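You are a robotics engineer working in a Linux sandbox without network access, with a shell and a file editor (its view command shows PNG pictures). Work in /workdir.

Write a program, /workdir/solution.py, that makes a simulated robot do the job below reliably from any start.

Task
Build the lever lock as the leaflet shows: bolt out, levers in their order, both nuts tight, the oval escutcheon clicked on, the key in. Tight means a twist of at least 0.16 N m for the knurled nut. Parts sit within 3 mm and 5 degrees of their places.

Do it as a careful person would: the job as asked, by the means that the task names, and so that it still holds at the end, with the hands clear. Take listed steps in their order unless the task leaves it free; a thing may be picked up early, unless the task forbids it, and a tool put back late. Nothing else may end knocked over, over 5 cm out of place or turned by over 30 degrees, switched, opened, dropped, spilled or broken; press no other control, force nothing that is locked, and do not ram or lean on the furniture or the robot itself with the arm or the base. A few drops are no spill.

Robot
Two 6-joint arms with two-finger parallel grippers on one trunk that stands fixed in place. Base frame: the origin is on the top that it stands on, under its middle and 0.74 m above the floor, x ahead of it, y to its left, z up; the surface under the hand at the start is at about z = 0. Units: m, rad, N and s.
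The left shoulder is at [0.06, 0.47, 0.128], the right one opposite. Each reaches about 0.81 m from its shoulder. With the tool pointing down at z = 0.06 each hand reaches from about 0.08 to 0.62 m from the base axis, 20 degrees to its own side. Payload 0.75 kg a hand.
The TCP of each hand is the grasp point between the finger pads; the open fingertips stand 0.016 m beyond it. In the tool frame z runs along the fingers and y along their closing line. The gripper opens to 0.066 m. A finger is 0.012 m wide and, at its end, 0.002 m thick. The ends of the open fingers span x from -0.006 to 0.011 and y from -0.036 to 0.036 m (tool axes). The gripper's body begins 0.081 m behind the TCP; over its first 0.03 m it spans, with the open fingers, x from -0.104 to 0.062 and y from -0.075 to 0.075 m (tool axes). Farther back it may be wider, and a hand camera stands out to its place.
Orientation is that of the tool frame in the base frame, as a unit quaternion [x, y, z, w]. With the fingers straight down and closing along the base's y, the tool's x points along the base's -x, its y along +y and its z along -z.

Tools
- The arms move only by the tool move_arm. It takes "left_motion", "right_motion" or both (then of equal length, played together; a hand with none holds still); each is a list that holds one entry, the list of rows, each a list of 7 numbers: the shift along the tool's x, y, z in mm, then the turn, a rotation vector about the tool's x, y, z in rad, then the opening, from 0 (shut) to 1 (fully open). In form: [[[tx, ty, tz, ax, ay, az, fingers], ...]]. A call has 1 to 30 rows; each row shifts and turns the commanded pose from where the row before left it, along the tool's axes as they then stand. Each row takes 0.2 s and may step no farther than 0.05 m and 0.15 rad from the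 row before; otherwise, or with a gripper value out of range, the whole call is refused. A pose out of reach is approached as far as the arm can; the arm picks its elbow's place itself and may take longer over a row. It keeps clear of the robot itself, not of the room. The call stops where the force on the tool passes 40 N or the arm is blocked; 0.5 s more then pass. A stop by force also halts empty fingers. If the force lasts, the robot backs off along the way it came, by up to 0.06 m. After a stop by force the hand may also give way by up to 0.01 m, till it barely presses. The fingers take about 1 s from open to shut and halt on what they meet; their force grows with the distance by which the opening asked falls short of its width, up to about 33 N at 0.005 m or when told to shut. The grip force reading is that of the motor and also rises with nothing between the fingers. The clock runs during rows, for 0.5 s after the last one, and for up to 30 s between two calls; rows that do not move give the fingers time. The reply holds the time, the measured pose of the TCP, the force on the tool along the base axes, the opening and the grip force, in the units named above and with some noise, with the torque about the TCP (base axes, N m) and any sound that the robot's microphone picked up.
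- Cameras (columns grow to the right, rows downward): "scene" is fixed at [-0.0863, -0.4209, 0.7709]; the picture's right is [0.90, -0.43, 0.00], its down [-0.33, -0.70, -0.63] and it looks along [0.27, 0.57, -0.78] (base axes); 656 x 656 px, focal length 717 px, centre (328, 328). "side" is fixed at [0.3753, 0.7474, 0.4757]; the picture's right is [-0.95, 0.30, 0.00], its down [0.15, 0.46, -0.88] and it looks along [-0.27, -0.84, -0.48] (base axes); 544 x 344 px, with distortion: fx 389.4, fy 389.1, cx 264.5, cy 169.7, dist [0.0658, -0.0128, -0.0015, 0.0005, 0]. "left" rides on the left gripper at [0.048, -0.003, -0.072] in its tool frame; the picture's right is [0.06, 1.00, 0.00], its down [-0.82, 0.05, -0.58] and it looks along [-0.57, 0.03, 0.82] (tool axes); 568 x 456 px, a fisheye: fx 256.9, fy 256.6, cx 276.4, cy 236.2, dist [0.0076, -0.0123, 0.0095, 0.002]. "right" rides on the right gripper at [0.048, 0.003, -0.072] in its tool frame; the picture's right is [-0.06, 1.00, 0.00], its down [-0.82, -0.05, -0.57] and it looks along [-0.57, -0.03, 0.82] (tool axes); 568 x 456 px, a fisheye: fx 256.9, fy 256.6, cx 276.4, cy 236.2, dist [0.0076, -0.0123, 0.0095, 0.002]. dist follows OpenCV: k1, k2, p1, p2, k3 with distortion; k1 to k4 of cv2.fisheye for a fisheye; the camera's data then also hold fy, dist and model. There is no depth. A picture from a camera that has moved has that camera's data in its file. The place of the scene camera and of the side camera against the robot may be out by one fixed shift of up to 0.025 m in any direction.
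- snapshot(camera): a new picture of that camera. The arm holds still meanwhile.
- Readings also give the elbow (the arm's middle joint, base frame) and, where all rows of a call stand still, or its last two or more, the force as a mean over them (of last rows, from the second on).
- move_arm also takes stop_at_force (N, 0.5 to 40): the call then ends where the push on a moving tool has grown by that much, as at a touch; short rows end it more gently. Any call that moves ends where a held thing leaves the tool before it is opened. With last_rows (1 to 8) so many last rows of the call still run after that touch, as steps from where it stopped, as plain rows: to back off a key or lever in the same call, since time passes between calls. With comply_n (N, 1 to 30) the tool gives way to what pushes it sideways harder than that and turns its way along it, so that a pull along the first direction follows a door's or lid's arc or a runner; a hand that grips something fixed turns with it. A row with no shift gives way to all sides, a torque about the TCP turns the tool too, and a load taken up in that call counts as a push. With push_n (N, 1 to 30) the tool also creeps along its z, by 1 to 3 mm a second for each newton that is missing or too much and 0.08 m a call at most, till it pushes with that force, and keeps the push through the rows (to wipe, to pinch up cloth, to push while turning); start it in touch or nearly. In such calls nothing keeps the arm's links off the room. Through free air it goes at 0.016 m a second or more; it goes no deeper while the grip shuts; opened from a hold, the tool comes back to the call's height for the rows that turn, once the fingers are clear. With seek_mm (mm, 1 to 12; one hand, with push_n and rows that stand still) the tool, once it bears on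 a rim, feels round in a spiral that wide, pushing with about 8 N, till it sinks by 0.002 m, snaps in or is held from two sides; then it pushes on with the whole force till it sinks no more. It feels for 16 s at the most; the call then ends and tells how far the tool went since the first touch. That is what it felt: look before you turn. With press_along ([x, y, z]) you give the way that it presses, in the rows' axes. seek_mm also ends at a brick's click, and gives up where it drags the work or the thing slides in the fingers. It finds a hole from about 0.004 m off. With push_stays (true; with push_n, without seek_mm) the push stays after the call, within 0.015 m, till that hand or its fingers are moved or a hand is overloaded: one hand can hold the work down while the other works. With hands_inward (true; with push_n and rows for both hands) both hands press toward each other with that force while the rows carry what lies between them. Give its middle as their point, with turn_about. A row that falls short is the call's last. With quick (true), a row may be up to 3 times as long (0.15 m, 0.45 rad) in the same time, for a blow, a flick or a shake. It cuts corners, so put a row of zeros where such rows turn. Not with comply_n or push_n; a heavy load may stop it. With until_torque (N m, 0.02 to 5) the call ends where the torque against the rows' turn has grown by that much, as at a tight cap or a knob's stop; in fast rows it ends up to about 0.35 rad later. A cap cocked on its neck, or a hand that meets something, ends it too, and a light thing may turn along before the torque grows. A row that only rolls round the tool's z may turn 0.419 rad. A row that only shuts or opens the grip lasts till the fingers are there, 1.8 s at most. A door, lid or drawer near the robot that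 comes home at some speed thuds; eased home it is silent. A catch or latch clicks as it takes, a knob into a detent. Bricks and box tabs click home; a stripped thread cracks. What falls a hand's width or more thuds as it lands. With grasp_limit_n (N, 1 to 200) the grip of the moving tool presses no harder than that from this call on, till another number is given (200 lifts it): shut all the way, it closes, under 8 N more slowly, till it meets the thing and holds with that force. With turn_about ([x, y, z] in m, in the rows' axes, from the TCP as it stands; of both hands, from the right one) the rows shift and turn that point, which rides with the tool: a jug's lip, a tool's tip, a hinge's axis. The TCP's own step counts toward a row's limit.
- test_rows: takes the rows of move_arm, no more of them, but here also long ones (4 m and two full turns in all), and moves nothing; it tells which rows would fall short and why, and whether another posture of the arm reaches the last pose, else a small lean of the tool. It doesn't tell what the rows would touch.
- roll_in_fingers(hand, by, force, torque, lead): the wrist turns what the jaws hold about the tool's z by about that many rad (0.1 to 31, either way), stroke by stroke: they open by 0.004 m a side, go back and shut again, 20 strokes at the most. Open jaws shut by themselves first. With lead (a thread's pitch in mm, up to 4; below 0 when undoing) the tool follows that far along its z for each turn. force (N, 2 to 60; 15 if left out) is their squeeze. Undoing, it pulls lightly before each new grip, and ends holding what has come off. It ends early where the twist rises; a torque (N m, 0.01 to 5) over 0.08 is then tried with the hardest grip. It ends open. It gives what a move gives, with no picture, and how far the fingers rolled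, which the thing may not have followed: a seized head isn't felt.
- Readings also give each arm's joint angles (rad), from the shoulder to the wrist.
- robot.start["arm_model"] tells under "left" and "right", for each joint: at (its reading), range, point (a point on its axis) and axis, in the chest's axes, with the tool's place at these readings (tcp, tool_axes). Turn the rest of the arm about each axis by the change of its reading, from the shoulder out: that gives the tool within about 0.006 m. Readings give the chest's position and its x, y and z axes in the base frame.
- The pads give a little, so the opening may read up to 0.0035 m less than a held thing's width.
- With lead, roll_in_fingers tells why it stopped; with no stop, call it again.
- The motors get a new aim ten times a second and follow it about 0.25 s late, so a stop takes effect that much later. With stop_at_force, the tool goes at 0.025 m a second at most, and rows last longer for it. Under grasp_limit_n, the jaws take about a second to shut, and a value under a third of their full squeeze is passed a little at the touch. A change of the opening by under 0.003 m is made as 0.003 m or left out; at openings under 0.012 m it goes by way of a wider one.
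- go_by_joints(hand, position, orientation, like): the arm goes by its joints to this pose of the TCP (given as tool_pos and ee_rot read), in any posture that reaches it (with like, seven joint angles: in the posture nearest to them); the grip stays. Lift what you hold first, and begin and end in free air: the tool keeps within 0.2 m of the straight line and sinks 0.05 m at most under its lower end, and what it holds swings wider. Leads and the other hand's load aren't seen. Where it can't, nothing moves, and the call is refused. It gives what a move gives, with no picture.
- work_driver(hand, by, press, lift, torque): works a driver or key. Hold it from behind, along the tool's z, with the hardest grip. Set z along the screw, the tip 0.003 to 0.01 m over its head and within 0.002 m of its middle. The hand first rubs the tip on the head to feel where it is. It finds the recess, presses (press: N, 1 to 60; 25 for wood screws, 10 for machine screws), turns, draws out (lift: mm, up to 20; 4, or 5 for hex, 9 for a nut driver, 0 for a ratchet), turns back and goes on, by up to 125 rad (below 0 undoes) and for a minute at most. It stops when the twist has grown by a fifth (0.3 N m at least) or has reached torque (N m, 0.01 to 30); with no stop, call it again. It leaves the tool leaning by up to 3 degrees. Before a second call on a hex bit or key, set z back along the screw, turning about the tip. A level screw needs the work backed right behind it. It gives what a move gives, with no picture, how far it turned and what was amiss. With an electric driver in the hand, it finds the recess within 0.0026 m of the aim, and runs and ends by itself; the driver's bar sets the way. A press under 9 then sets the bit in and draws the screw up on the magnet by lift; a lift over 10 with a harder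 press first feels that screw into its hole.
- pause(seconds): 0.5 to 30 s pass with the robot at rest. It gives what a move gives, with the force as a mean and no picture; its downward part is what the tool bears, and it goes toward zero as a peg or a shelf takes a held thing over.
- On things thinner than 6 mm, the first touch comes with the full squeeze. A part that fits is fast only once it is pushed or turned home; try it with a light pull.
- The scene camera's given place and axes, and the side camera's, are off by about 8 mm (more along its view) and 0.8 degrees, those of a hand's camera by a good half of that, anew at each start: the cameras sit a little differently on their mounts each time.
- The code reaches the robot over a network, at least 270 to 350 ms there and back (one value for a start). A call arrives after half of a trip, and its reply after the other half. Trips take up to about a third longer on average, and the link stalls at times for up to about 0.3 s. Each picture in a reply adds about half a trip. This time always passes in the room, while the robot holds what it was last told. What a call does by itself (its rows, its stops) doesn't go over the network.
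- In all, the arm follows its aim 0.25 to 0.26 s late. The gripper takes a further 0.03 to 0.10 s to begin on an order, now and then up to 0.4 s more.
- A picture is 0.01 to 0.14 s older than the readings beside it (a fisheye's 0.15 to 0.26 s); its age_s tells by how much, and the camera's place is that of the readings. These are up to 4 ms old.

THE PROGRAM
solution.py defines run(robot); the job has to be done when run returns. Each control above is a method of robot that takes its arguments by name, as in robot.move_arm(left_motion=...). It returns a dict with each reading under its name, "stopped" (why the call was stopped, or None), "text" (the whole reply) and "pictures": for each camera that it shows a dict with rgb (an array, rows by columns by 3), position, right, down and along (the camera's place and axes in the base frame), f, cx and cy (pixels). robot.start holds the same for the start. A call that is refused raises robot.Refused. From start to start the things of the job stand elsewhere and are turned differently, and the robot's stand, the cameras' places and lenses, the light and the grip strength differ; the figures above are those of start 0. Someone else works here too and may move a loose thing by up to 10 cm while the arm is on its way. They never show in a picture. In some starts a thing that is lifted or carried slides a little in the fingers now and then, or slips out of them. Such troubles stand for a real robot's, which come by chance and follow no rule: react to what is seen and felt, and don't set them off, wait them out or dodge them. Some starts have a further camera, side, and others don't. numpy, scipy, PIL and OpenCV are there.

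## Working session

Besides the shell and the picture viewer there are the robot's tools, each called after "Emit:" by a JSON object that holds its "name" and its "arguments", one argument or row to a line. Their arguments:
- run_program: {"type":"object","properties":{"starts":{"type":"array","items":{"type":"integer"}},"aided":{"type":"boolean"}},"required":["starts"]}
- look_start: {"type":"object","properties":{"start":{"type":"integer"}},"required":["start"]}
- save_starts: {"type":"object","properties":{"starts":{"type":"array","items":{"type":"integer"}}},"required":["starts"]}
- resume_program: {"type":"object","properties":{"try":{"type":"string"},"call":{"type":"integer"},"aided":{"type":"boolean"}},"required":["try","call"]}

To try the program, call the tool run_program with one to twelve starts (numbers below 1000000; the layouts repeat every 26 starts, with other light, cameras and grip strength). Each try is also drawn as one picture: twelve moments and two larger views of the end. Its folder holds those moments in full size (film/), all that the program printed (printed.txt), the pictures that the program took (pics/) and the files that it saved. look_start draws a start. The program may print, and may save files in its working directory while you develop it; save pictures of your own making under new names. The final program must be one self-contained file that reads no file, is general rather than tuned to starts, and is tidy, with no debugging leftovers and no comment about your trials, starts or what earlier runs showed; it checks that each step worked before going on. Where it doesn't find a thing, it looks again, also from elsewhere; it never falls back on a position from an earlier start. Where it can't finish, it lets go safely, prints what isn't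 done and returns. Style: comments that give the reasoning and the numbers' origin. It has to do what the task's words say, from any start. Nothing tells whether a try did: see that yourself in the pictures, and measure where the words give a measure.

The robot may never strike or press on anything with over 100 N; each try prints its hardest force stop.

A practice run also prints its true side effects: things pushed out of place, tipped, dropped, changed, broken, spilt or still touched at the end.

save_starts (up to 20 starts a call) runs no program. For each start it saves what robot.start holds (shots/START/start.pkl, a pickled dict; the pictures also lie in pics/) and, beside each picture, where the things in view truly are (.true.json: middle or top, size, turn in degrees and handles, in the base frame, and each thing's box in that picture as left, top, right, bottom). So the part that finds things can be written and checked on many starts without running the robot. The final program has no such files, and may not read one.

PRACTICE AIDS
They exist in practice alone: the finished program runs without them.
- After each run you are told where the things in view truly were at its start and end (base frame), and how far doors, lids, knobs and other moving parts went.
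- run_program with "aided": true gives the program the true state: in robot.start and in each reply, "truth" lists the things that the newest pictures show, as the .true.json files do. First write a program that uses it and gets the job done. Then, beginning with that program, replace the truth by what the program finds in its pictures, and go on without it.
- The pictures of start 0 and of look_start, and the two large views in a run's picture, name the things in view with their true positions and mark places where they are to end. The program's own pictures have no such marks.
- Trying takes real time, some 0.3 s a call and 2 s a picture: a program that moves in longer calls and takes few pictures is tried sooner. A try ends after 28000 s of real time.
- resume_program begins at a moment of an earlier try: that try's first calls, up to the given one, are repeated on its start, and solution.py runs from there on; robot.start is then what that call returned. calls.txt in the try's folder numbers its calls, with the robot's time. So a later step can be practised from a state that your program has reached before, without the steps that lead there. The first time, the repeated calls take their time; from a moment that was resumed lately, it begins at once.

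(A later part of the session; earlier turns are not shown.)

```bash
cd /workdir && cat src/g_relief.py src/j_scene.py src/k_planning.py
```

```text
# --------------------------------------------------------------------------------------
# Keeping clear: a map of heights, and points on the hand that have to stay above it
# --------------------------------------------------------------------------------------

def finger_points():
    points = []
    for z in (16, 14, 12, 9, 6, 2, -3, -9, -16, -25, -36, -47, -60):
        back, thick = TIP - z, min(1.6 + 0.35 * (TIP - z), 19)
        for x in np.linspace(-1.8 - 0.35 * back, 8.1 + 0.2 * back + 8 * (z < -40), 5):
            points += [on_finger(x, z, t) for t in (0, thick / 2, thick)]
    return np.array(points)


FINGER = finger_points()
# The rest of the hand, as the other hand's camera shows it: the fingers' rail, the camera on
# its stalk, the block that stands out opposite to it, and the wrist.
BODY = np.vstack([grid(np.linspace(-32, 32, 6), np.linspace(-75, 75, 13), [-76, -112]),
                  grid([40, 52], [-8, 8], [-68]), grid([62], [-8, 8], [-78, -90]),
                  *(grid([x], [-24, -8, 8, 24], [z]) for x, z in
                    [(-46, -115), (-60, -108), (-75, -101), (-90, -96), (-104, -101), (-114, -124)]),
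                  grid([-36, 0, 36], [-36, 0, 36], [-135, -170, -205, -240])])


class Relief:
    """The height of everything on the table in 1 mm cells, also widened by some margins."""
    CORNER = np.array([-360, -640])
    CELLS = grid(np.arange(860), np.arange(1240), [0]).reshape(1240, 860, 3)[..., :2] + CORNER

    def __init__(self, ground, things):
        heights = np.full(ground.shape, TABLE, np.float32)
        bodies = [(carry(T, prism.corners), prism, T) for shape, T in things for prism in shape.prisms]
        for corners, prism, T in sorted(bodies, key=lambda body: body[0][:, 2].max()):
            if tilt_of(T @ prism.frame) < 3:
                rings = [carry(T @ prism.frame, np.c_[ring, np.full(len(ring), prism.z1)])[:, :2] for ring in prism.rings]
            else:
                rings = [cv2.convexHull(corners[:, :2].astype(np.float32))[:, 0]]
            cv2.fillPoly(heights, [np.round(8 * (ring - self.CORNER)).astype(np.int32) for ring in rings],
                         float(corners[:, 2].max()), shift=3)
        self.maps = {0: np.maximum(heights, ground)}

    def under(self, points, margin):
        if margin not in self.maps:
            self.maps[margin] = widen(self.maps[0], margin) if margin > 0 else -widen(-self.maps[0], -margin)
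        cells = np.clip(np.round(points[:, :2] - self.CORNER).astype(int), 0, (859, 1239))
        return self.maps[margin][cells[:, 1], cells[:, 0]]

    def rise(self, tool, openings, margin=0, load=(), floor=TABLE):
        """How far the hand has to rise for its fingers, at all the openings, and for the points
        of its load to be just clear of what is within `margin` of them. The body keeps 4 mm."""
        near = carry(tool, np.vstack([side for opening in openings for side in both_fingers(FINGER, opening)]
                                     + [np.reshape(load, (-1, 3))]))
        far = carry(tool, BODY)
        return max((np.maximum(self.under(near, margin), floor) - near[:, 2]).max(), (self.under(far, 9) - far[:, 2]).max() + 4)


def route(arm, target, relief, load=()):
    """Joint angles that take the hand up, over all that is on the way, and down to the target.
    If the hand's long side would sweep into something tall, the wrist rolls first or last,
    or the hand goes by way of the open space over the case."""
    goal = arm.solve(target, room=0.3)
    if goal is None:
        return None
    start, openings = arm.tool, (arm.opening, arm.fingers)
    low = min(start[2, 3], target[2, 3])
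    for height in low + np.array([0, 10, 20, 35, 50, 75, 100, 140, 190]):
        up, down = (arm.line(shift(z=max(height - T[2, 3], 0)) @ T, q, 20) for T, q in ((start, arm.q), (target, goal)))
        if up is None or down is None:
            break
        a, b = up[-1], down[-1]
        vias = [[], [np.r_[b[:5], a[5]]], [np.r_[a[:5], b[5]]]]
        hub = arm.solve(shift(z=height) @ DOWN)
        if height > 100 and hub is not None:
            vias.append([np.r_[hub[:5], a[5]], np.r_[hub[:5], b[5]]])
        for via in vias:
            across = [q for c, d in zip([a] + via, via + [b])
                      for q in np.linspace(c, d, int(np.abs((d - c) * np.maximum(LEVERAGE, 130)).max() / 9) + 2)]
            tools = [arm.tool_at(q) for q in across]
            # Near its ends the way may be as tight as the ends themselves are. Far from them it
            # stays over any low part, in case that is not where it was seen.
            free = [min(gap(T, end)[0] + gap(T, end)[1] for end in (start, target)) for T in tools]
            if all(relief.rise(T, openings, 9 if room > 30 else 2, load, 20 if room > 60 else TABLE) < -min(8, room / 3)
                   for T, room in zip(tools, free)):
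                return up + across + down[-2::-1] + [goal]
    return None

# --------------------------------------------------------------------------------------
# The scene: what is known of the table, and how the hand cameras keep it up to date
# --------------------------------------------------------------------------------------

# Hand poses in the base frame from which the case is looked for, and at which a hand waits.
STATIONS = {"left": [(260, 130, 200, 0), (300, 200, 230, -50), (230, 60, 250, 0)],
            "right": [(270, -180, 220, 90), (220, -130, 240, 70), (330, -130, 240, 110)]}
PARKS = {"left": (320, 430, 200), "right": (320, -430, 200)}

# The robot's own pole and shoulders, as round steps: place in the base frame, radius, height.
STANDS = [((0, 0), 52, 45), ((0, 0), 33, 92), ((0, 0), 20, 900),
          *(((60, y), radius, height) for y in (470, -470) for radius, height in [(112, -4), (66, 70), (45, 170)])]


def downward(x, y, z, yaw=0, pitch=0):
    return shift(x, y, z) @ turn(Z, yaw) @ turn(Y, pitch) @ DOWN


class Scene:
    def __init__(self, robot):
        self.robot = robot
        self.arms = self.left, self.right = Arm(robot, "left"), Arm(robot, "right")
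        self.parts = kit()
        self.fixtures = Shape(fixture_prisms())
        self.world = Shape(fixture_prisms() + board_prisms())
        self.leaflet = None         # its foot's middle and direction
        self.parked = set()

    def loose(self, but=None):
        return [(part.shape, part.pose) for part in self.parts if part.pose is not None and part is not but]

    def things(self, but=None):
        """All that may hide a part."""
        return [(self.fixtures, np.eye(4))] + self.loose(but)

    def ground(self):
        """The heights of the table, of the robot's pole and shoulders, and of the leaflet."""
        ground = np.full(Relief.CELLS.shape[:2], TABLE, np.float32)
        for place, radius, height in STANDS:
            cv2.circle(ground, tuple(int(c) for c in self.right.state[:2] + place - Relief.CORNER), radius, height, -1)
        if self.leaflet is not None:
            x, y, yaw = self.leaflet
            behind, along = ((Relief.CELLS - (x, y)) @ turn(Z, yaw)[:2, :2]).transpose(2, 0, 1)
            height = np.minimum((behind + 2) / LEAFLET[0], 1) * LEAFLET[2] * (np.abs(along) < LEAFLET[1] / 2 + 8)
            ground = np.maximum(ground, TABLE + height)
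        return ground.astype(np.float32)

    def relief(self, but=None):
        return Relief(self.ground(), [(self.world, np.eye(4))] + self.loose(but))

    def park(self, arm):
        if arm not in self.parked:
            target = pose(arm.state[:3]) @ downward(*PARKS[arm.hand])
            if arm.mount is None:   # it starts high above everything
                arm.reach(target)
            else:
                self.move(arm, target)
            self.parked.add(arm)

    def use(self, arm):
        """Only one hand at a time is over the board."""
        self.park(self.right if arm is self.left else self.left)
        self.parked.discard(arm)

    def move(self, arm, target):
        self.carry_along(arm)
        load = carry(inverse(arm.hold), arm.held.shape.points[::3]) if arm.held else ()
        path = route(arm, target, self.relief(arm.held), load)
        if path is None:
            raise NoWay("no clear way for the %s hand" % arm.hand)
        if not arm.follow(path):
            raise Trouble("the %s hand was stopped on its way" % arm.hand)

    def travel(self, arm, target):
        self.use(arm)
        self.move(arm, target)

    def find_case(self, arm):
        """First bearings for an arm: its fingers tell how its camera sits, the case where it is."""
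        self.use(arm)
        best = 0
        for station in STATIONS[arm.hand]:
            arm.reach(pose(arm.state[:3]) @ downward(*station))
            view = arm.snapshot()
            fingers = find_fingers(view, arm.chain.forward(arm.q), arm.opening)
            if fingers.support > best:
                best, arm.mount = fingers.support, inverse(fingers.pose) @ view.pose
            if best < 0.85 and station != STATIONS[arm.hand][-1]:
                continue
            # The case is the one large blue-green thing on the table.
            spots = grid(np.arange(50, 480, 4), np.arange(-250, 400, 4), [24]).reshape(-1, 108, 3) + arm.state[:3]
            pixels = arm.place(view).project(spots)
            red, green, _ = view.sample(view.smoothed, pixels).transpose(2, 0, 1)
            teal = np.clip((green - red) / (green + red + 20), -0.1, 0.2) * view.is_free(pixels)
            teal = cv2.blur(teal, (23, 29)) - cv2.blur(teal, (41, 47))
            arm.state[:2] -= spots.reshape(-1, 3)[teal.argmax(), :2]
            view.pose = arm.tool @ arm.mount
            case = Shape(case_prisms())
            guesses = sweep(view, case, [shift(z=z) @ turn(Z, a) for z in (-15, 0, 15) for a in range(-8, 9, 2)], 36, 3)
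            cov = arm.doubts()[1]
            found = max((fit(self.world, T @ shift(*nudge), [view], cov, (8, 6, 4, 3, 2, 1.5), np.eye(4))
                         for _, T in guesses for nudge in ((0, 0), (3, 3), (-3, -3))), key=lambda f: f.support)
            if found.support > 0.55:
                arm.learn(view, found)
                return view
        raise Trouble("the case was not found")

    def look(self, arm):
        """A picture from where the hand is; the case and the board in it tell where that is."""
        view = arm.place(arm.snapshot())
        self.carry_along(arm)
        found = fit(self.world, np.eye(4), [view], arm.doubts()[1], (6, 4, 3, 2, 1.5), others=self.loose())
        if found.support > 0.4:
            arm.learn(view, found)
            self.carry_along(arm)
        return view

    def carry_along(self, arm):
        if arm.held:
            arm.held.pose = arm.tool @ inverse(arm.hold)

    def track(self, part, views, guess, sigmas, radius=12):
        """Fits a part near where it is expected; `sigmas` tell how near, in the world's axes."""
        others, middle = self.things(part), pose(part.shape.middle)
        cov = doubt(sigmas, middle @ pose(axes=guess[:3, :3].T))
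        turns = [guess @ middle @ turn(guess[2, :3], a * sigmas[5]) @ inverse(middle) for a in (-1, 0, 1)]
        starts = [guess] + [T for _, T in sweep(views[-1], part.shape, turns, radius, others=others, keep=2)]
        return max((fit(part.shape, T, views, cov, prior=guess, others=others) for T in starts), key=lambda f: f.support)

    def fix(self, part):
        """Makes a seated part one of the fixed things by which the hands take their bearings."""
        prisms = [prism.moved(part.seat) for prism in part.shape.prisms]
        self.fixtures, self.world = Shape(self.fixtures.prisms + prisms), Shape(self.world.prisms + prisms)
        part.pose = None

# --------------------------------------------------------------------------------------
# Planning: how to take a part, and where to set it down if it has to be taken anew
# --------------------------------------------------------------------------------------

LOOK = 45                           # the hand looks at a part from this far above its grip
STEEPEST = 54                       # leaning more, the hand's camera would be on the table

# Places on the board and the table where a part may be set down if nothing else lies there.
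STAGES = [(-5, -105), (-10, -150), (20, -200), (90, -150), (90, -90), (90, -20), (90, 40), (-95, -60), (-95, 0),
          (-95, 60), (31, 190), (-44, 190), (60, -345), (-20, -345), (-175, 60), (60, 340)]


def upward(tool):
    """The way off a part: as straight up as the pads allow. One mm of height."""
    way = Z - tool[2, 1] * tool[:3, 1]
    return way / way[2]


def above(tool, height):
    return pose(height * upward(tool)) @ tool


def lean_of(tool):
    return 180 - tilt_of(tool)


def strain(arm, tool, height):
    """A cost for the arm's posture at the tool's pose and that high over it; infinite out of reach."""
    q = arm.solve(tool)
    high = None if q is None else arm.solve(above(tool, height), q)
    if high is None or abs(high[5] - q[5]) > 1:
        return np.inf
    return 10 * max(0.7 - high[2], 0) + 10 * max(0.5 - q[4], 0) + 10 * max(abs(q[5]) - 2.8, 0) + lean_of(tool) / 30


class Take:
    """A way to take a part: `hold` is the tool's pose in the frame of the part once that has
    been turned by `alike`; `put` is where the part is set down, or None if it goes to its seat."""

    def __init__(self, arm, grip, alike, hold, opening, cost):
        self.arm, self.grip, self.alike, self.hold, self.opening, self.cost = arm, grip, alike, hold, opening, cost
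        self.put = None


def takes(arm, part, at, relief, rest=None):
    """The ways, best first, in which the arm can take the part at that pose without touching
    anything else, so that it can then be seated or, with `rest`, be set down that way."""
    found = []
    # A round part is taken with level pads; of its turns, every second one is enough.
    is_round = len(part.alike) > 2
    alikes = part.alike[::2] if is_round and abs(at[2, 2]) > 0.95 else part.alike
    for grip in (grip for grip in part.grips if grip.final or rest is not None):
        for hold in (hold for hold in grip.holds if rest is None or lean_of(rest @ hold) < STEEPEST):
            for alike in alikes:
                tool = at @ alike @ hold
                if lean_of(tool) > STEEPEST or abs(tool[2, 1]) > (0.14 if is_round else 0.6):
                    continue
                for spare in (16, 10, 5, 3):
                    openings = (grip.width - 2, min(grip.width + spare, WIDEST))
                    rise = max(relief.rise(tool, openings, 1) + 0.7, 0)
                    if rise <= grip.give:
                        tool = above(tool, rise)
                        cost = strain(arm, tool, LOOK) + 8 / spare + rise / 3 + 1.5 * (relief.rise(tool, openings, 4) > 0)
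                        found.append(Take(arm, grip, alike, inverse(at @ alike) @ tool, openings[1], cost))
                        break
    return sorted((take for take in found if take.cost < np.inf), key=lambda take: take.cost)


def seating(arm, part, hold, width, relief):
    """The best (cost, seat, height of letting go) for a part that is held that way."""
    options = [(np.inf, part.seat, 0)]
    for alike in part.alike:
        tool = part.seat @ alike @ hold
        drop = max(relief.rise(tool, (width - 3, width + 3)) + 0.3, 0)
        if drop <= part.drop + 1 and lean_of(tool) < STEEPEST:
            # The nearer the camera is to the part's origin, its hole or tip, the better it guides.
            far = np.linalg.norm((hold @ arm.mount)[:3, 3])
            options.append((strain(arm, tool, part.entry + 10) + drop / 3 + far / 15, part.seat @ alike, min(drop, part.drop)))
    return min(options, key=lambda option: option[0])


def setting(arm, put, hold, width, relief):
    """A cost for setting a part down at `put` that is held that way."""
    tool = put @ hold
    drop = max(relief.rise(tool, (width - 3, min(width + 10, WIDEST)), 3) + 0.3, 0)
    return strain(arm, tool, 25) + drop if drop < 2 else np.inf


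def stages(part, rest, relief):
    """The poses at which the part can lie on bare, level ground with room round it."""
    for spot in STAGES:
        on_board = beyond_board(np.array(spot)) < 0
        level = 0 if on_board else TABLE
        for yaw in range(0, 360, 30):
            put = part.lying(turn(Z, yaw) @ rest, spot, level)
            corners = carry(put, part.shape.corners)
            if relief.under(corners, 12).max() <= level and (not on_board or beyond_board(corners).max() < -8):
                yield put


def plan_direct(arm, part, at, relief, tries=8):
    """The best way for the arm to take the part from that pose straight to its seat, or None."""
    options = takes(arm, part, at, relief)[:tries]
    for take in options:
        take.cost += seating(arm, part, take.hold, take.grip.width, relief)[0]
    return min((take for take in options if take.cost < np.inf), key=lambda take: take.cost, default=None)


def plan_staging(scene, part, rest, relief):
    """The best way to set the part down in that rest, at a place from which it can go on."""
    upright = tilt_of(rest) < 45
    firsts = [take for arm in scene.arms for take in takes(arm, part, part.pose, relief, rest)[:5]]
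    best, known = None, {}
    for put in stages(part, rest, relief) if firsts else ():
        cost, take = min(((take.cost + setting(take.arm, put, take.hold, take.grip.width, relief), take)
                          for take in firsts), key=lambda option: option[0])
        if cost >= (best[0] if best else np.inf):
            continue
        # An upright round part is the same at any turn, so its place alone tells what can follow.
        key = np.round(put[:3, 3] if upright and len(part.alike) > 2 else put, 1).tobytes()
        if key not in known:
            nexts = [plan_direct(scene.left, part, put, relief, 1)] if upright else \
                    [take for arm in scene.arms for take in takes(arm, part, put, relief, np.eye(4))]
            known[key] = min((take.cost for take in nexts if take), default=np.inf)
        if cost + known[key] < (best[0] if best else np.inf):
            best = cost + known[key], take, put
    if best:
        best[1].put = best[2]
        return best[1]


def plan(scene, part):
    """The next take. The left hand seats every part. One that it cannot reach, or that lies the
    wrong way, is first set down elsewhere; leaning from one side to the other in between, a
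    hand turns it by up to a quarter turn. Where even that fails, it is moved as it lies."""
    relief = scene.relief(part)
    take = plan_direct(scene.left, part, part.pose, relief)
    for rest in sorted(part.rests, key=tilt_of):
        take = take or plan_staging(scene, part, rest, relief)
    if take is None:
        raise Trouble("no way to take the " + part.name)
    return take
```

```bash
cd /workdir && cat src/l_finding.py src/m_handling.py src/n_steps.py
```

```text
# --------------------------------------------------------------------------------------
# Finding the parts
# --------------------------------------------------------------------------------------

# From these places (x, y, pitch), 180 mm up, the hand cameras cover the board and its surroundings.
LOOKOUTS = {"right": [(110, -195, 0), (130, -310, 0), (-60, -250, 10)],
            "left": [(140, -10, 0), (140, 170, 0), (-60, 160, 8)]}
PLAUSIBLE = 0.5                     # the least rating at which a part is taken to be there


def look_from(scene, arm, tool):
    """A list with the picture from that pose; an empty one if the hand has no way there."""
    arm.fingers = WIDEST
    try:
        scene.travel(arm, tool)
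    except NoWay:
        return []
    return [scene.look(arm)]


def overlook(scene, arm, offset=(0, 0, 0)):
    """Pictures from the arm's lookouts, all shifted by the offset."""
    views = []
    for x, y, pitch in LOOKOUTS[arm.hand]:
        tool = shift(*offset) @ downward(x, y, 180, 0, pitch)
        if arm.solve(tool) is not None and scene.relief().rise(tool, (WIDEST,), 9) < -8:
            views += look_from(scene, arm, tool)
    return views


def looks(scene, spot, height):
    """Yields pictures of the spot from that high over it, each from another side."""
    relief, sides = scene.relief(), []
    for arm in scene.arms:
        options = []
        for yaw, pitch in grid(range(-180, 180, 30), (0, 15, 30), [0])[:, :2]:
            # The camera stands 40 mm aside, as flat metal glares when it is seen from straight above.
            tool = pose(spot) @ downward(0, 0, 0, yaw, pitch) @ shift(-8, 0, -height)
            cost = strain(arm, tool, 0)
            if cost < 6 and relief.rise(tool, (WIDEST,), 9) < -8:
                options.append((cost + pitch / 15 + abs(arm.solve(tool)[5] - arm.q[5]), yaw, tool))
        for _, yaw, tool in sorted(options, key=lambda option: option[0]):
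            if all(abs(wrap(yaw - side)) > 75 for side in sides):
                sides.append(yaw)
                yield from look_from(scene, arm, tool)


def search(scene, part, foregrounds, empty=()):
    """Gives the part the likeliest pose in the foregrounds away from the `empty` spots, or none.
    Places at which known things lie are tried last: it may have fallen on one of them."""
    part.pose, best = None, PLAUSIBLE
    relief, things = scene.relief(), scene.things()
    for known in (things, []):
        for spot in candidates(part, *top_view(foregrounds, known), 6):
            for found in examine(part, spot, foregrounds, relief, things)[:1]:
                middle = carry(found.pose, part.shape.middle)
                if found.rating > best and all(np.linalg.norm(middle - other) > 12 for other in empty):
                    part.pose, best = part.levelled(found.pose), found.rating
            if best > (PLAUSIBLE if part.name == "key" else 0.9):
                break
        if part.pose is not None:
            return


def survey(scene):
    """Finds the case, the leaflet and, roughly, all parts. Those that are the most distinct come
    first, so that they are not taken for others."""
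    views = []
    for arm in (scene.right, scene.left):
        views += [scene.find_case(arm)] + overlook(scene, arm)
    scene.leaflet = find_leaflet(views)
    foregrounds = [Foreground(view, scene.ground()) for view in views]
    order = ("cap", "lever", "bolt", "escutcheon", "block", "nut", "key", "comb")
    for part in sorted(scene.parts, key=lambda part: order.index(part.name.split()[-1])):
        search(scene, part, foregrounds)


def inspect(scene, part):
    """Looks closely at where the part is thought to be, from more sides till it is clear how it
    lies. Tells whether it is there."""
    spot, foregrounds, best = carry(part.pose, part.mark), [], None
    for view in itertools.islice(looks(scene, part.middle, 62), 3):
        foregrounds.append(Foreground(view, scene.ground()))
        best, *others = examine(part, spot, foregrounds, scene.relief(part), scene.things(part))
        rival = max((other.rating for other in others if part.apart(other.pose, best.pose)[1] > 30), default=0)
        if best.rating > max(rival + 0.1, PLAUSIBLE + 0.1) or (best.rating < PLAUSIBLE and len(foregrounds) > 1):
            break
    if best is None or best.rating < PLAUSIBLE:
        return False
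    part.pose = part.levelled(best.pose)
    return True


def find(scene, part):
    """Makes sure where the part is: by a close look at where it was seen last, else by pictures
    of all round there, else by pictures of the whole table, taken from new places each time."""
    empty = [] if part.pose is None else [part.middle]
    if empty and inspect(scene, part):
        return
    for offset in [None] * len(empty) + [(0, 0, -20), (-35, 40, 0), (30, -45, 20)]:
        if offset is None:
            views = list(itertools.islice(looks(scene, empty[0], 150), 3))
        else:
            views, empty = [view for arm in (scene.right, scene.left) for view in overlook(scene, arm, offset)], []
        foregrounds = [Foreground(view, scene.ground()) for view in views]
        for _ in range(3 if views else 0):
            search(scene, part, foregrounds, empty)
            if part.pose is None:
                break
            if stands_in_holder(part) or inspect(scene, part):
                return
            empty.append(part.middle)
    part.pose = None
    raise Trouble("the %s was not found" % part.name)


def stands_in_holder(part):
    return part.name == "key" and part.pose is not None and np.linalg.norm(part.pose[:2, 3] - HOLDER) < 10

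# --------------------------------------------------------------------------------------
# Handling
# --------------------------------------------------------------------------------------

# How far a part may be from where it is expected: mm along and degrees about x, y and z.
AT_REST = (5, 5, 2, 1.5, 1.5, 6)
JUST_SEEN = (1.5, 1.5, 1.5, 1, 1, 2)
ON_ITS_PINS = (0.5, 0.5, 4, 2, 2, 3)
IN_HAND = (1, 0.7, 1, 1, 2, 1.5)        # in the tool's axes, at the pads
SLID = (6, 1, 6, 3, 10, 3)


def slid_poses(view, shape, T, pads, others):
    """For each swing of a held part about the pads, the likeliest slide between them."""
    shifts = grid(np.arange(-7, 7.1, 0.7), [0], np.arange(-5, 9.1, 0.7)) @ pads[:3, :3].T
    for angle in (0, 3, -3, 6, -6, 10, -10, 14, -14, 19, -19, 24, -24, 30, -30):
        swung = pads @ turn(Y, angle) @ inverse(pads) @ T
        outline = index, pixels, _, weights = view.outline(shape, swung, others)
        if len(index):
            slides = view.project(carry(swung, shape.points[index]) + shifts[:, None]) - pixels
            scores = view.matches(outline, slides, 1) / weights.sum() - 0.005 * np.linalg.norm(shifts, axis=1)
            yield pose(shifts[scores.argmax()]) @ swung


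def check_hand(scene, arm):
    """Sees how the part sits in the fingers. It is taken to sit as before, unless it is seen
    clearly better once it has slid between the pads or swung about them."""
    part = arm.held
    if not arm.holds:
        raise Trouble("the %s slipped out of the fingers" % part.name)
    view, others = scene.look(arm), scene.things(part)
    pads, prior = arm.tool @ shift(PAD, 0, TIP - 3), arm.tool @ inverse(arm.anchor)
    firm, loose = (doubt(sigmas, inverse(prior) @ pads) for sigmas in (IN_HAND, SLID))
    part.pose = fit(part.shape, part.pose, [view], firm, prior=prior, others=others).pose
    best = view.evidence(part.close_up, part.pose, others)
    best += 30 + 0.3 * max(best, 0)
    for T in slid_poses(view, part.close_up, prior, pads, others):
        T = fit(part.close_up, T, [view], loose, (2, 1.5), prior, others).pose
        mm, degrees = gap(pads, T @ inverse(prior) @ pads)
        evidence = view.evidence(part.close_up, T, others) - 3 * mm - 2 * degrees
        if evidence > best:
            best, part.pose, arm.anchor = evidence, T, inverse(T) @ arm.tool
    arm.hold = inverse(part.pose) @ arm.tool


def check_place(scene, arm, part, first):
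    """Sees where exactly the part lies under the hand; gives by how much (mm, degrees) that differs."""
    view = scene.look(arm)
    found = scene.track(part, [view], part.pose, *((AT_REST, 24) if first else (JUST_SEEN, 8)))
    if first:
        rate(part, found, [Foreground(view, scene.ground())], scene.relief(part), scene.things(part))
    if found.rating < PLAUSIBLE - 0.1:
        raise Trouble("the %s is not where it was" % part.name)
    before, part.pose = part.pose, part.levelled(found.pose)
    return part.apart(before, part.pose)


def pick(scene, part, take):
    arm = take.arm
    part.pose, arm.fingers = part.pose @ take.alike, take.opening
    for _ in range(3):
        scene.travel(arm, above(part.pose @ take.hold, LOOK))
        if max(check_place(scene, arm, part, True)) < 8:
            break
    arm.reach(above(part.pose @ take.hold, 12), 2.2)
    check_place(scene, arm, part, False)
    tool = part.pose @ take.hold
    rise = scene.relief(part).rise(tool, (take.grip.width - 2, take.opening)) + 0.7
    if arm.reach(above(tool, np.clip(rise, 0, 2)), 1.0, stride=6) > 3:
        raise Trouble("the fingers do not get down beside the " + part.name)
    # The pads will centre the part between them and turn it square to them.
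    miss = as_step(inverse(part.pose @ take.hold) @ arm.tool)
    arm.grip(0)
    arm.held, arm.width = part, take.grip.width
    arm.hold = arm.anchor = take.hold @ as_pose(miss * (1, 0, 1, 0, 1, 0))
    if not arm.holds:
        raise Trouble("the grip missed the " + part.name)
    arm.reach(above(arm.tool, 40 if stands_in_holder(part) else 20), stride=8)
    check_hand(scene, arm)
    arm.anchor = arm.hold


def withdraw(scene, arm, height=35):
    """Takes the empty hand straight up."""
    arm.held, target = None, above(arm.tool, height)
    arm.reach(target if arm.line(target) else above(arm.tool, height / 2), 5, stride=10)


def let_go(scene, arm, spare):
    scene.carry_along(arm)
    arm.grip(arm.width + spare)
    withdraw(scene, arm)
    arm.grip(WIDEST)


def set_down(scene, arm, put):
    part = arm.held
    scene.travel(arm, above(put @ arm.hold, 12))
    check_hand(scene, arm)
    tool = put @ arm.hold
    arm.reach(above(tool, 5), 1.5)
    arm.reach(above(tool, max(scene.relief(part).rise(tool, (arm.width - 3, arm.width + 10)), -1)), stride=3, touching=True)
    let_go(scene, arm, 10)
    part.pose = put


def fetch(scene, part, in_doubt):
    """Gets the part into the left hand, held so that it can be seated."""
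    for _ in range(7):
        if in_doubt or part.pose is None or (len(part.rests) > 1 and not stands_in_holder(part)):
            find(scene, part)
        take = plan(scene, part)
        pick(scene, part, take)
        if take.put is None:
            return
        set_down(scene, take.arm, take.put)
        in_doubt = False
    raise Trouble("the %s does not come to lie upright" % part.name)


def wiggle(arm, at):
    """Rubs the part round the pose `at`, so that its holes find their pins."""
    path = []
    for a in np.linspace(0, 6 * np.pi, 28):
        size = np.sin(a / 6) ** 2 + 0.4 * (0 < a < 18)
        path.append(arm.solve(at @ shift(size * np.cos(a), size * np.sin(a)) @ turn(Z, 0.7 * size * np.sin(0.6 * a)) @ arm.hold, arm.q))
    if all(q is not None for q in path):
        arm.follow(path, stride=1.3, touching=True)


def align(scene, arm, hover):
    """Brings the held part to the pose over its seat, as exactly as friction allows."""
    for _ in range(3):
        arm.reach(hover @ arm.hold, 0.8)
        check_hand(scene, arm)
        off = as_step(inverse(hover) @ arm.held.pose)
        if np.hypot(*off[:2]) < 0.9 and np.abs(off[3:]).max() < 1:
            return


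def sink(scene, arm, seat, height):
    """Lowers the held part to that height over its seat; tells whether it got there."""
    part, aim = arm.held, shift(z=height) @ seat
    arm.reach(aim @ arm.hold, stride=4, touching=True)
    for tries_left in (2, 1, 0):
        check_hand(scene, arm)
        off = as_step(inverse(aim) @ part.pose)
        if off[2] < 1.5 and np.hypot(*off[3:5]) < 3:
            return True
        if tries_left:
            wiggle(arm, shift(z=-1.5) @ aim)
    return False


def lead_in(scene, arm):
    """Takes the held part over its pins or into its hole, down to where it is let go."""
    part = arm.held
    for _ in range(5):
        cost, seat, drop = seating(arm, part, arm.hold, arm.width, scene.relief(part))
        if cost == np.inf:
            raise Trouble("the %s cannot be seated as it is held" % part.name)
        hover = shift(z=part.entry + 3) @ seat
        if max(gap(part.pose, hover)) > 8:
            scene.travel(arm, shift(z=5) @ hover @ arm.hold)
            check_hand(scene, arm)
        align(scene, arm, hover)
        if part.name == "nut":      # it only goes as far as the thread's start
            drop = part.entry - 2
        heights = [h for h in (part.entry - 7, part.entry - 16) if h > drop + 3] + [drop]
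        if all(sink(scene, arm, seat, height) for height in heights):
            return seat, drop
        arm.reach(shift(z=hover[2, 3] - part.pose[2, 3]) @ arm.tool, 3, stride=6)
        check_hand(scene, arm)
    raise Trouble("the %s does not go in" % part.name)


def put_away(scene, arm):
    """After trouble: frees the hand, and sets down what it still holds as well as it can."""
    part = arm.held
    scene.carry_along(arm)
    if arm.holds:
        arm.reach(above(arm.tool, max(RIM + 20 - carry(part.pose, part.shape.corners)[:, 2].min(), 1)), 5, stride=8)
        check_hand(scene, arm)
        relief = scene.relief(part)
        puts = [shift(*HOLDER)] if part.name == "key" else [put for rest in part.rests for put in stages(part, rest, relief)]
        set_down(scene, arm, min(puts, key=lambda put: setting(arm, put, arm.hold, arm.width, relief) + gap(put, part.pose)[1] / 30))
    elif arm not in scene.parked:
        if part:                    # it will have fallen straight down
            part.pose = part.lying(part.pose, carry(part.pose, part.mark), scene.relief(part).under(part.middle[None], 0)[0])
        arm.held = None
        arm.grip(max(arm.opening + 4, arm.fingers))
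        withdraw(scene, arm, max(70 - arm.tool[2, 3], 5))

# --------------------------------------------------------------------------------------
# The leaflet's steps
# --------------------------------------------------------------------------------------

PITCH = 1.0                         # of the studs' thread, mm
TWIST = 0.25                        # N m; 0.16 is asked for, and the reading is good to about 0.05


def check_seat(scene, part, high=1.5):
    """Makes sure that the part is down in its place; if one picture leaves doubt, by more."""
    seat = min((part.seat @ alike for alike in part.alike), key=lambda T: gap(T, part.pose)[1])
    views = []
    for view in itertools.chain([scene.look(scene.left)], looks(scene, carry(seat, part.shape.middle), 62)):
        views.append(view)
        found = scene.track(part, views, seat, ON_ITS_PINS, 8)
        part.pose, off = found.pose, as_step(inverse(seat) @ found.pose)
        part.placed = found.support > 0.45 and np.hypot(*off[:2]) < 1.8 and off[2] < high and np.abs(off[3:]).max() < 4
        if part.placed:
            part.pose = seat
            return
        if len(views) == 3:
            break
    raise Trouble("the %s is not down in its place" % part.name)


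def place(scene, part):
    """From the left hand into the lock. A nut stays in the fingers, on top of its stud."""
    arm = scene.left
    seat, drop = lead_in(scene, arm)
    arm.heard = ""
    if part.name == "nut":
        arm.held, part.placed = None, True
        return
    if part.name == "bolt":
        # The levers' gates only go over its stump if it is right out, with its slot's end at the pivot.
        arm.reach(shift(0, 1.5, drop) @ seat @ arm.hold, stride=2, touching=True)
    let_go(scene, arm, 3)
    # The escutcheon stands 1 mm proud till it is clicked on.
    check_seat(scene, part, 2.5 if part.name == "escutcheon" else 1.5)


def screw_down(scene, nut):
    """Rolls the nut down its stud, about six turns, till it has twice held against the twist."""
    arm, held_against = scene.left, 0
    for _ in range(6):
        # The hand wanders a little with each stroke, so it is set true on the stud before each call.
        on_stud = shift(z=nut.pose[2, 3] - nut.seat[2, 3]) @ nut.seat
        tool = on_stud @ turn(Z, yaw_of(arm.tool @ DOWN)) @ nut.grips[0].holds[0]
        if gap(arm.tool, tool)[0] > 10:
            arm.fingers = nut.grips[0].width + 12
            scene.travel(arm, above(tool, 15))
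        if arm.fingers > 0:
            arm.reach(tool, 1.0, stride=4)
        reply = arm.read(scene.robot.roll_in_fingers(hand=arm.hand, by=20, force=15, lead=PITCH, torque=TWIST))
        arm.fingers, arm.slack = arm.opening, np.zeros(6)
        sunk = min(reply["fingers rolled"] * PITCH / (2 * np.pi), on_stud[2, 3] - nut.seat[2, 3])
        found = scene.track(nut, [scene.look(arm)], shift(z=-sunk) @ on_stud, ON_ITS_PINS, 8)
        nut.pose, nut.placed = found.pose, found.support > 0.4
        if not nut.placed:
            raise Trouble("the nut has come off its stud")
        held_against = held_against + 1 if "torque asked for" in (reply["stopped"] or "") else 0
        if held_against == 2:
            withdraw(scene, arm)
            arm.grip(WIDEST)
            try:
                return check_seat(scene, nut)
            finally:                # it is on its thread, whatever is seen
                nut.placed = True
    raise Trouble("the nut does not come tight")


def click_on(scene, part):
    """Presses the escutcheon with the shut fingers, whose tips bridge its slot, till it snaps in."""
    arm = scene.left
    tips = [part.seat @ downward(0, 0, 3, yaw) @ shift(-PAD, 0, -TIP) for yaw in (90, -90)]
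    tool = min(tips, key=lambda T: strain(arm, T, 30) + gap(T, arm.tool)[1] / 90)
    arm.grip(0)
    for aside in (0, 6, -6):
        if "snap" in arm.heard:
            break
        scene.travel(arm, above(shift(aside) @ tool, 12))
        scene.look(arm)
        arm.reach(above(shift(aside) @ tool, 2), 0.8)
        for force in (10, 18, 24, 30):
            if "snap" not in arm.heard:
                arm.play([arm.q] * 9, push_n=force)
        # The push has left the command far below the tool, so it takes a few moves to come off.
        arm.slack = np.zeros(6)
        arm.reach(above(tool, 35), 5, stride=15)
    arm.grip(WIDEST)
    check_seat(scene, part, 2.5)
    if "snap" not in arm.heard:
        raise Trouble("the escutcheon does not click on")


def assemble(scene, part):
    """One step, taken up again from wherever the part has got to if something goes wrong."""
    for attempt in range(6):
        try:
            for arm in scene.arms if attempt else ():
                put_away(scene, arm)
            if not part.placed:
                fetch(scene, part, attempt > 0)
                place(scene, part)
            if part.name == "nut":
                screw_down(scene, part)
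            if part.name == "escutcheon":
                click_on(scene, part)
            return True
        except Trouble as trouble:
            print("Trouble:", trouble)
    return False


def run(robot):
    scene = Scene(robot)
    to_do = list(scene.parts)
    try:
        survey(scene)
        while to_do and assemble(scene, to_do[0]):
            part = to_do.pop(0)
            if part.name == "cap":
                scene.fix(part)
    except (Trouble, robot.Refused) as trouble:
        print("Trouble:", trouble)
    for arm in scene.arms:
        try:
            put_away(scene, arm)
            scene.park(arm)
        except (Trouble, robot.Refused) as trouble:
            print("Trouble:", trouble)
    print("Not done: " + ", ".join(part.name for part in to_do) if to_do else "The lock is built.")
```

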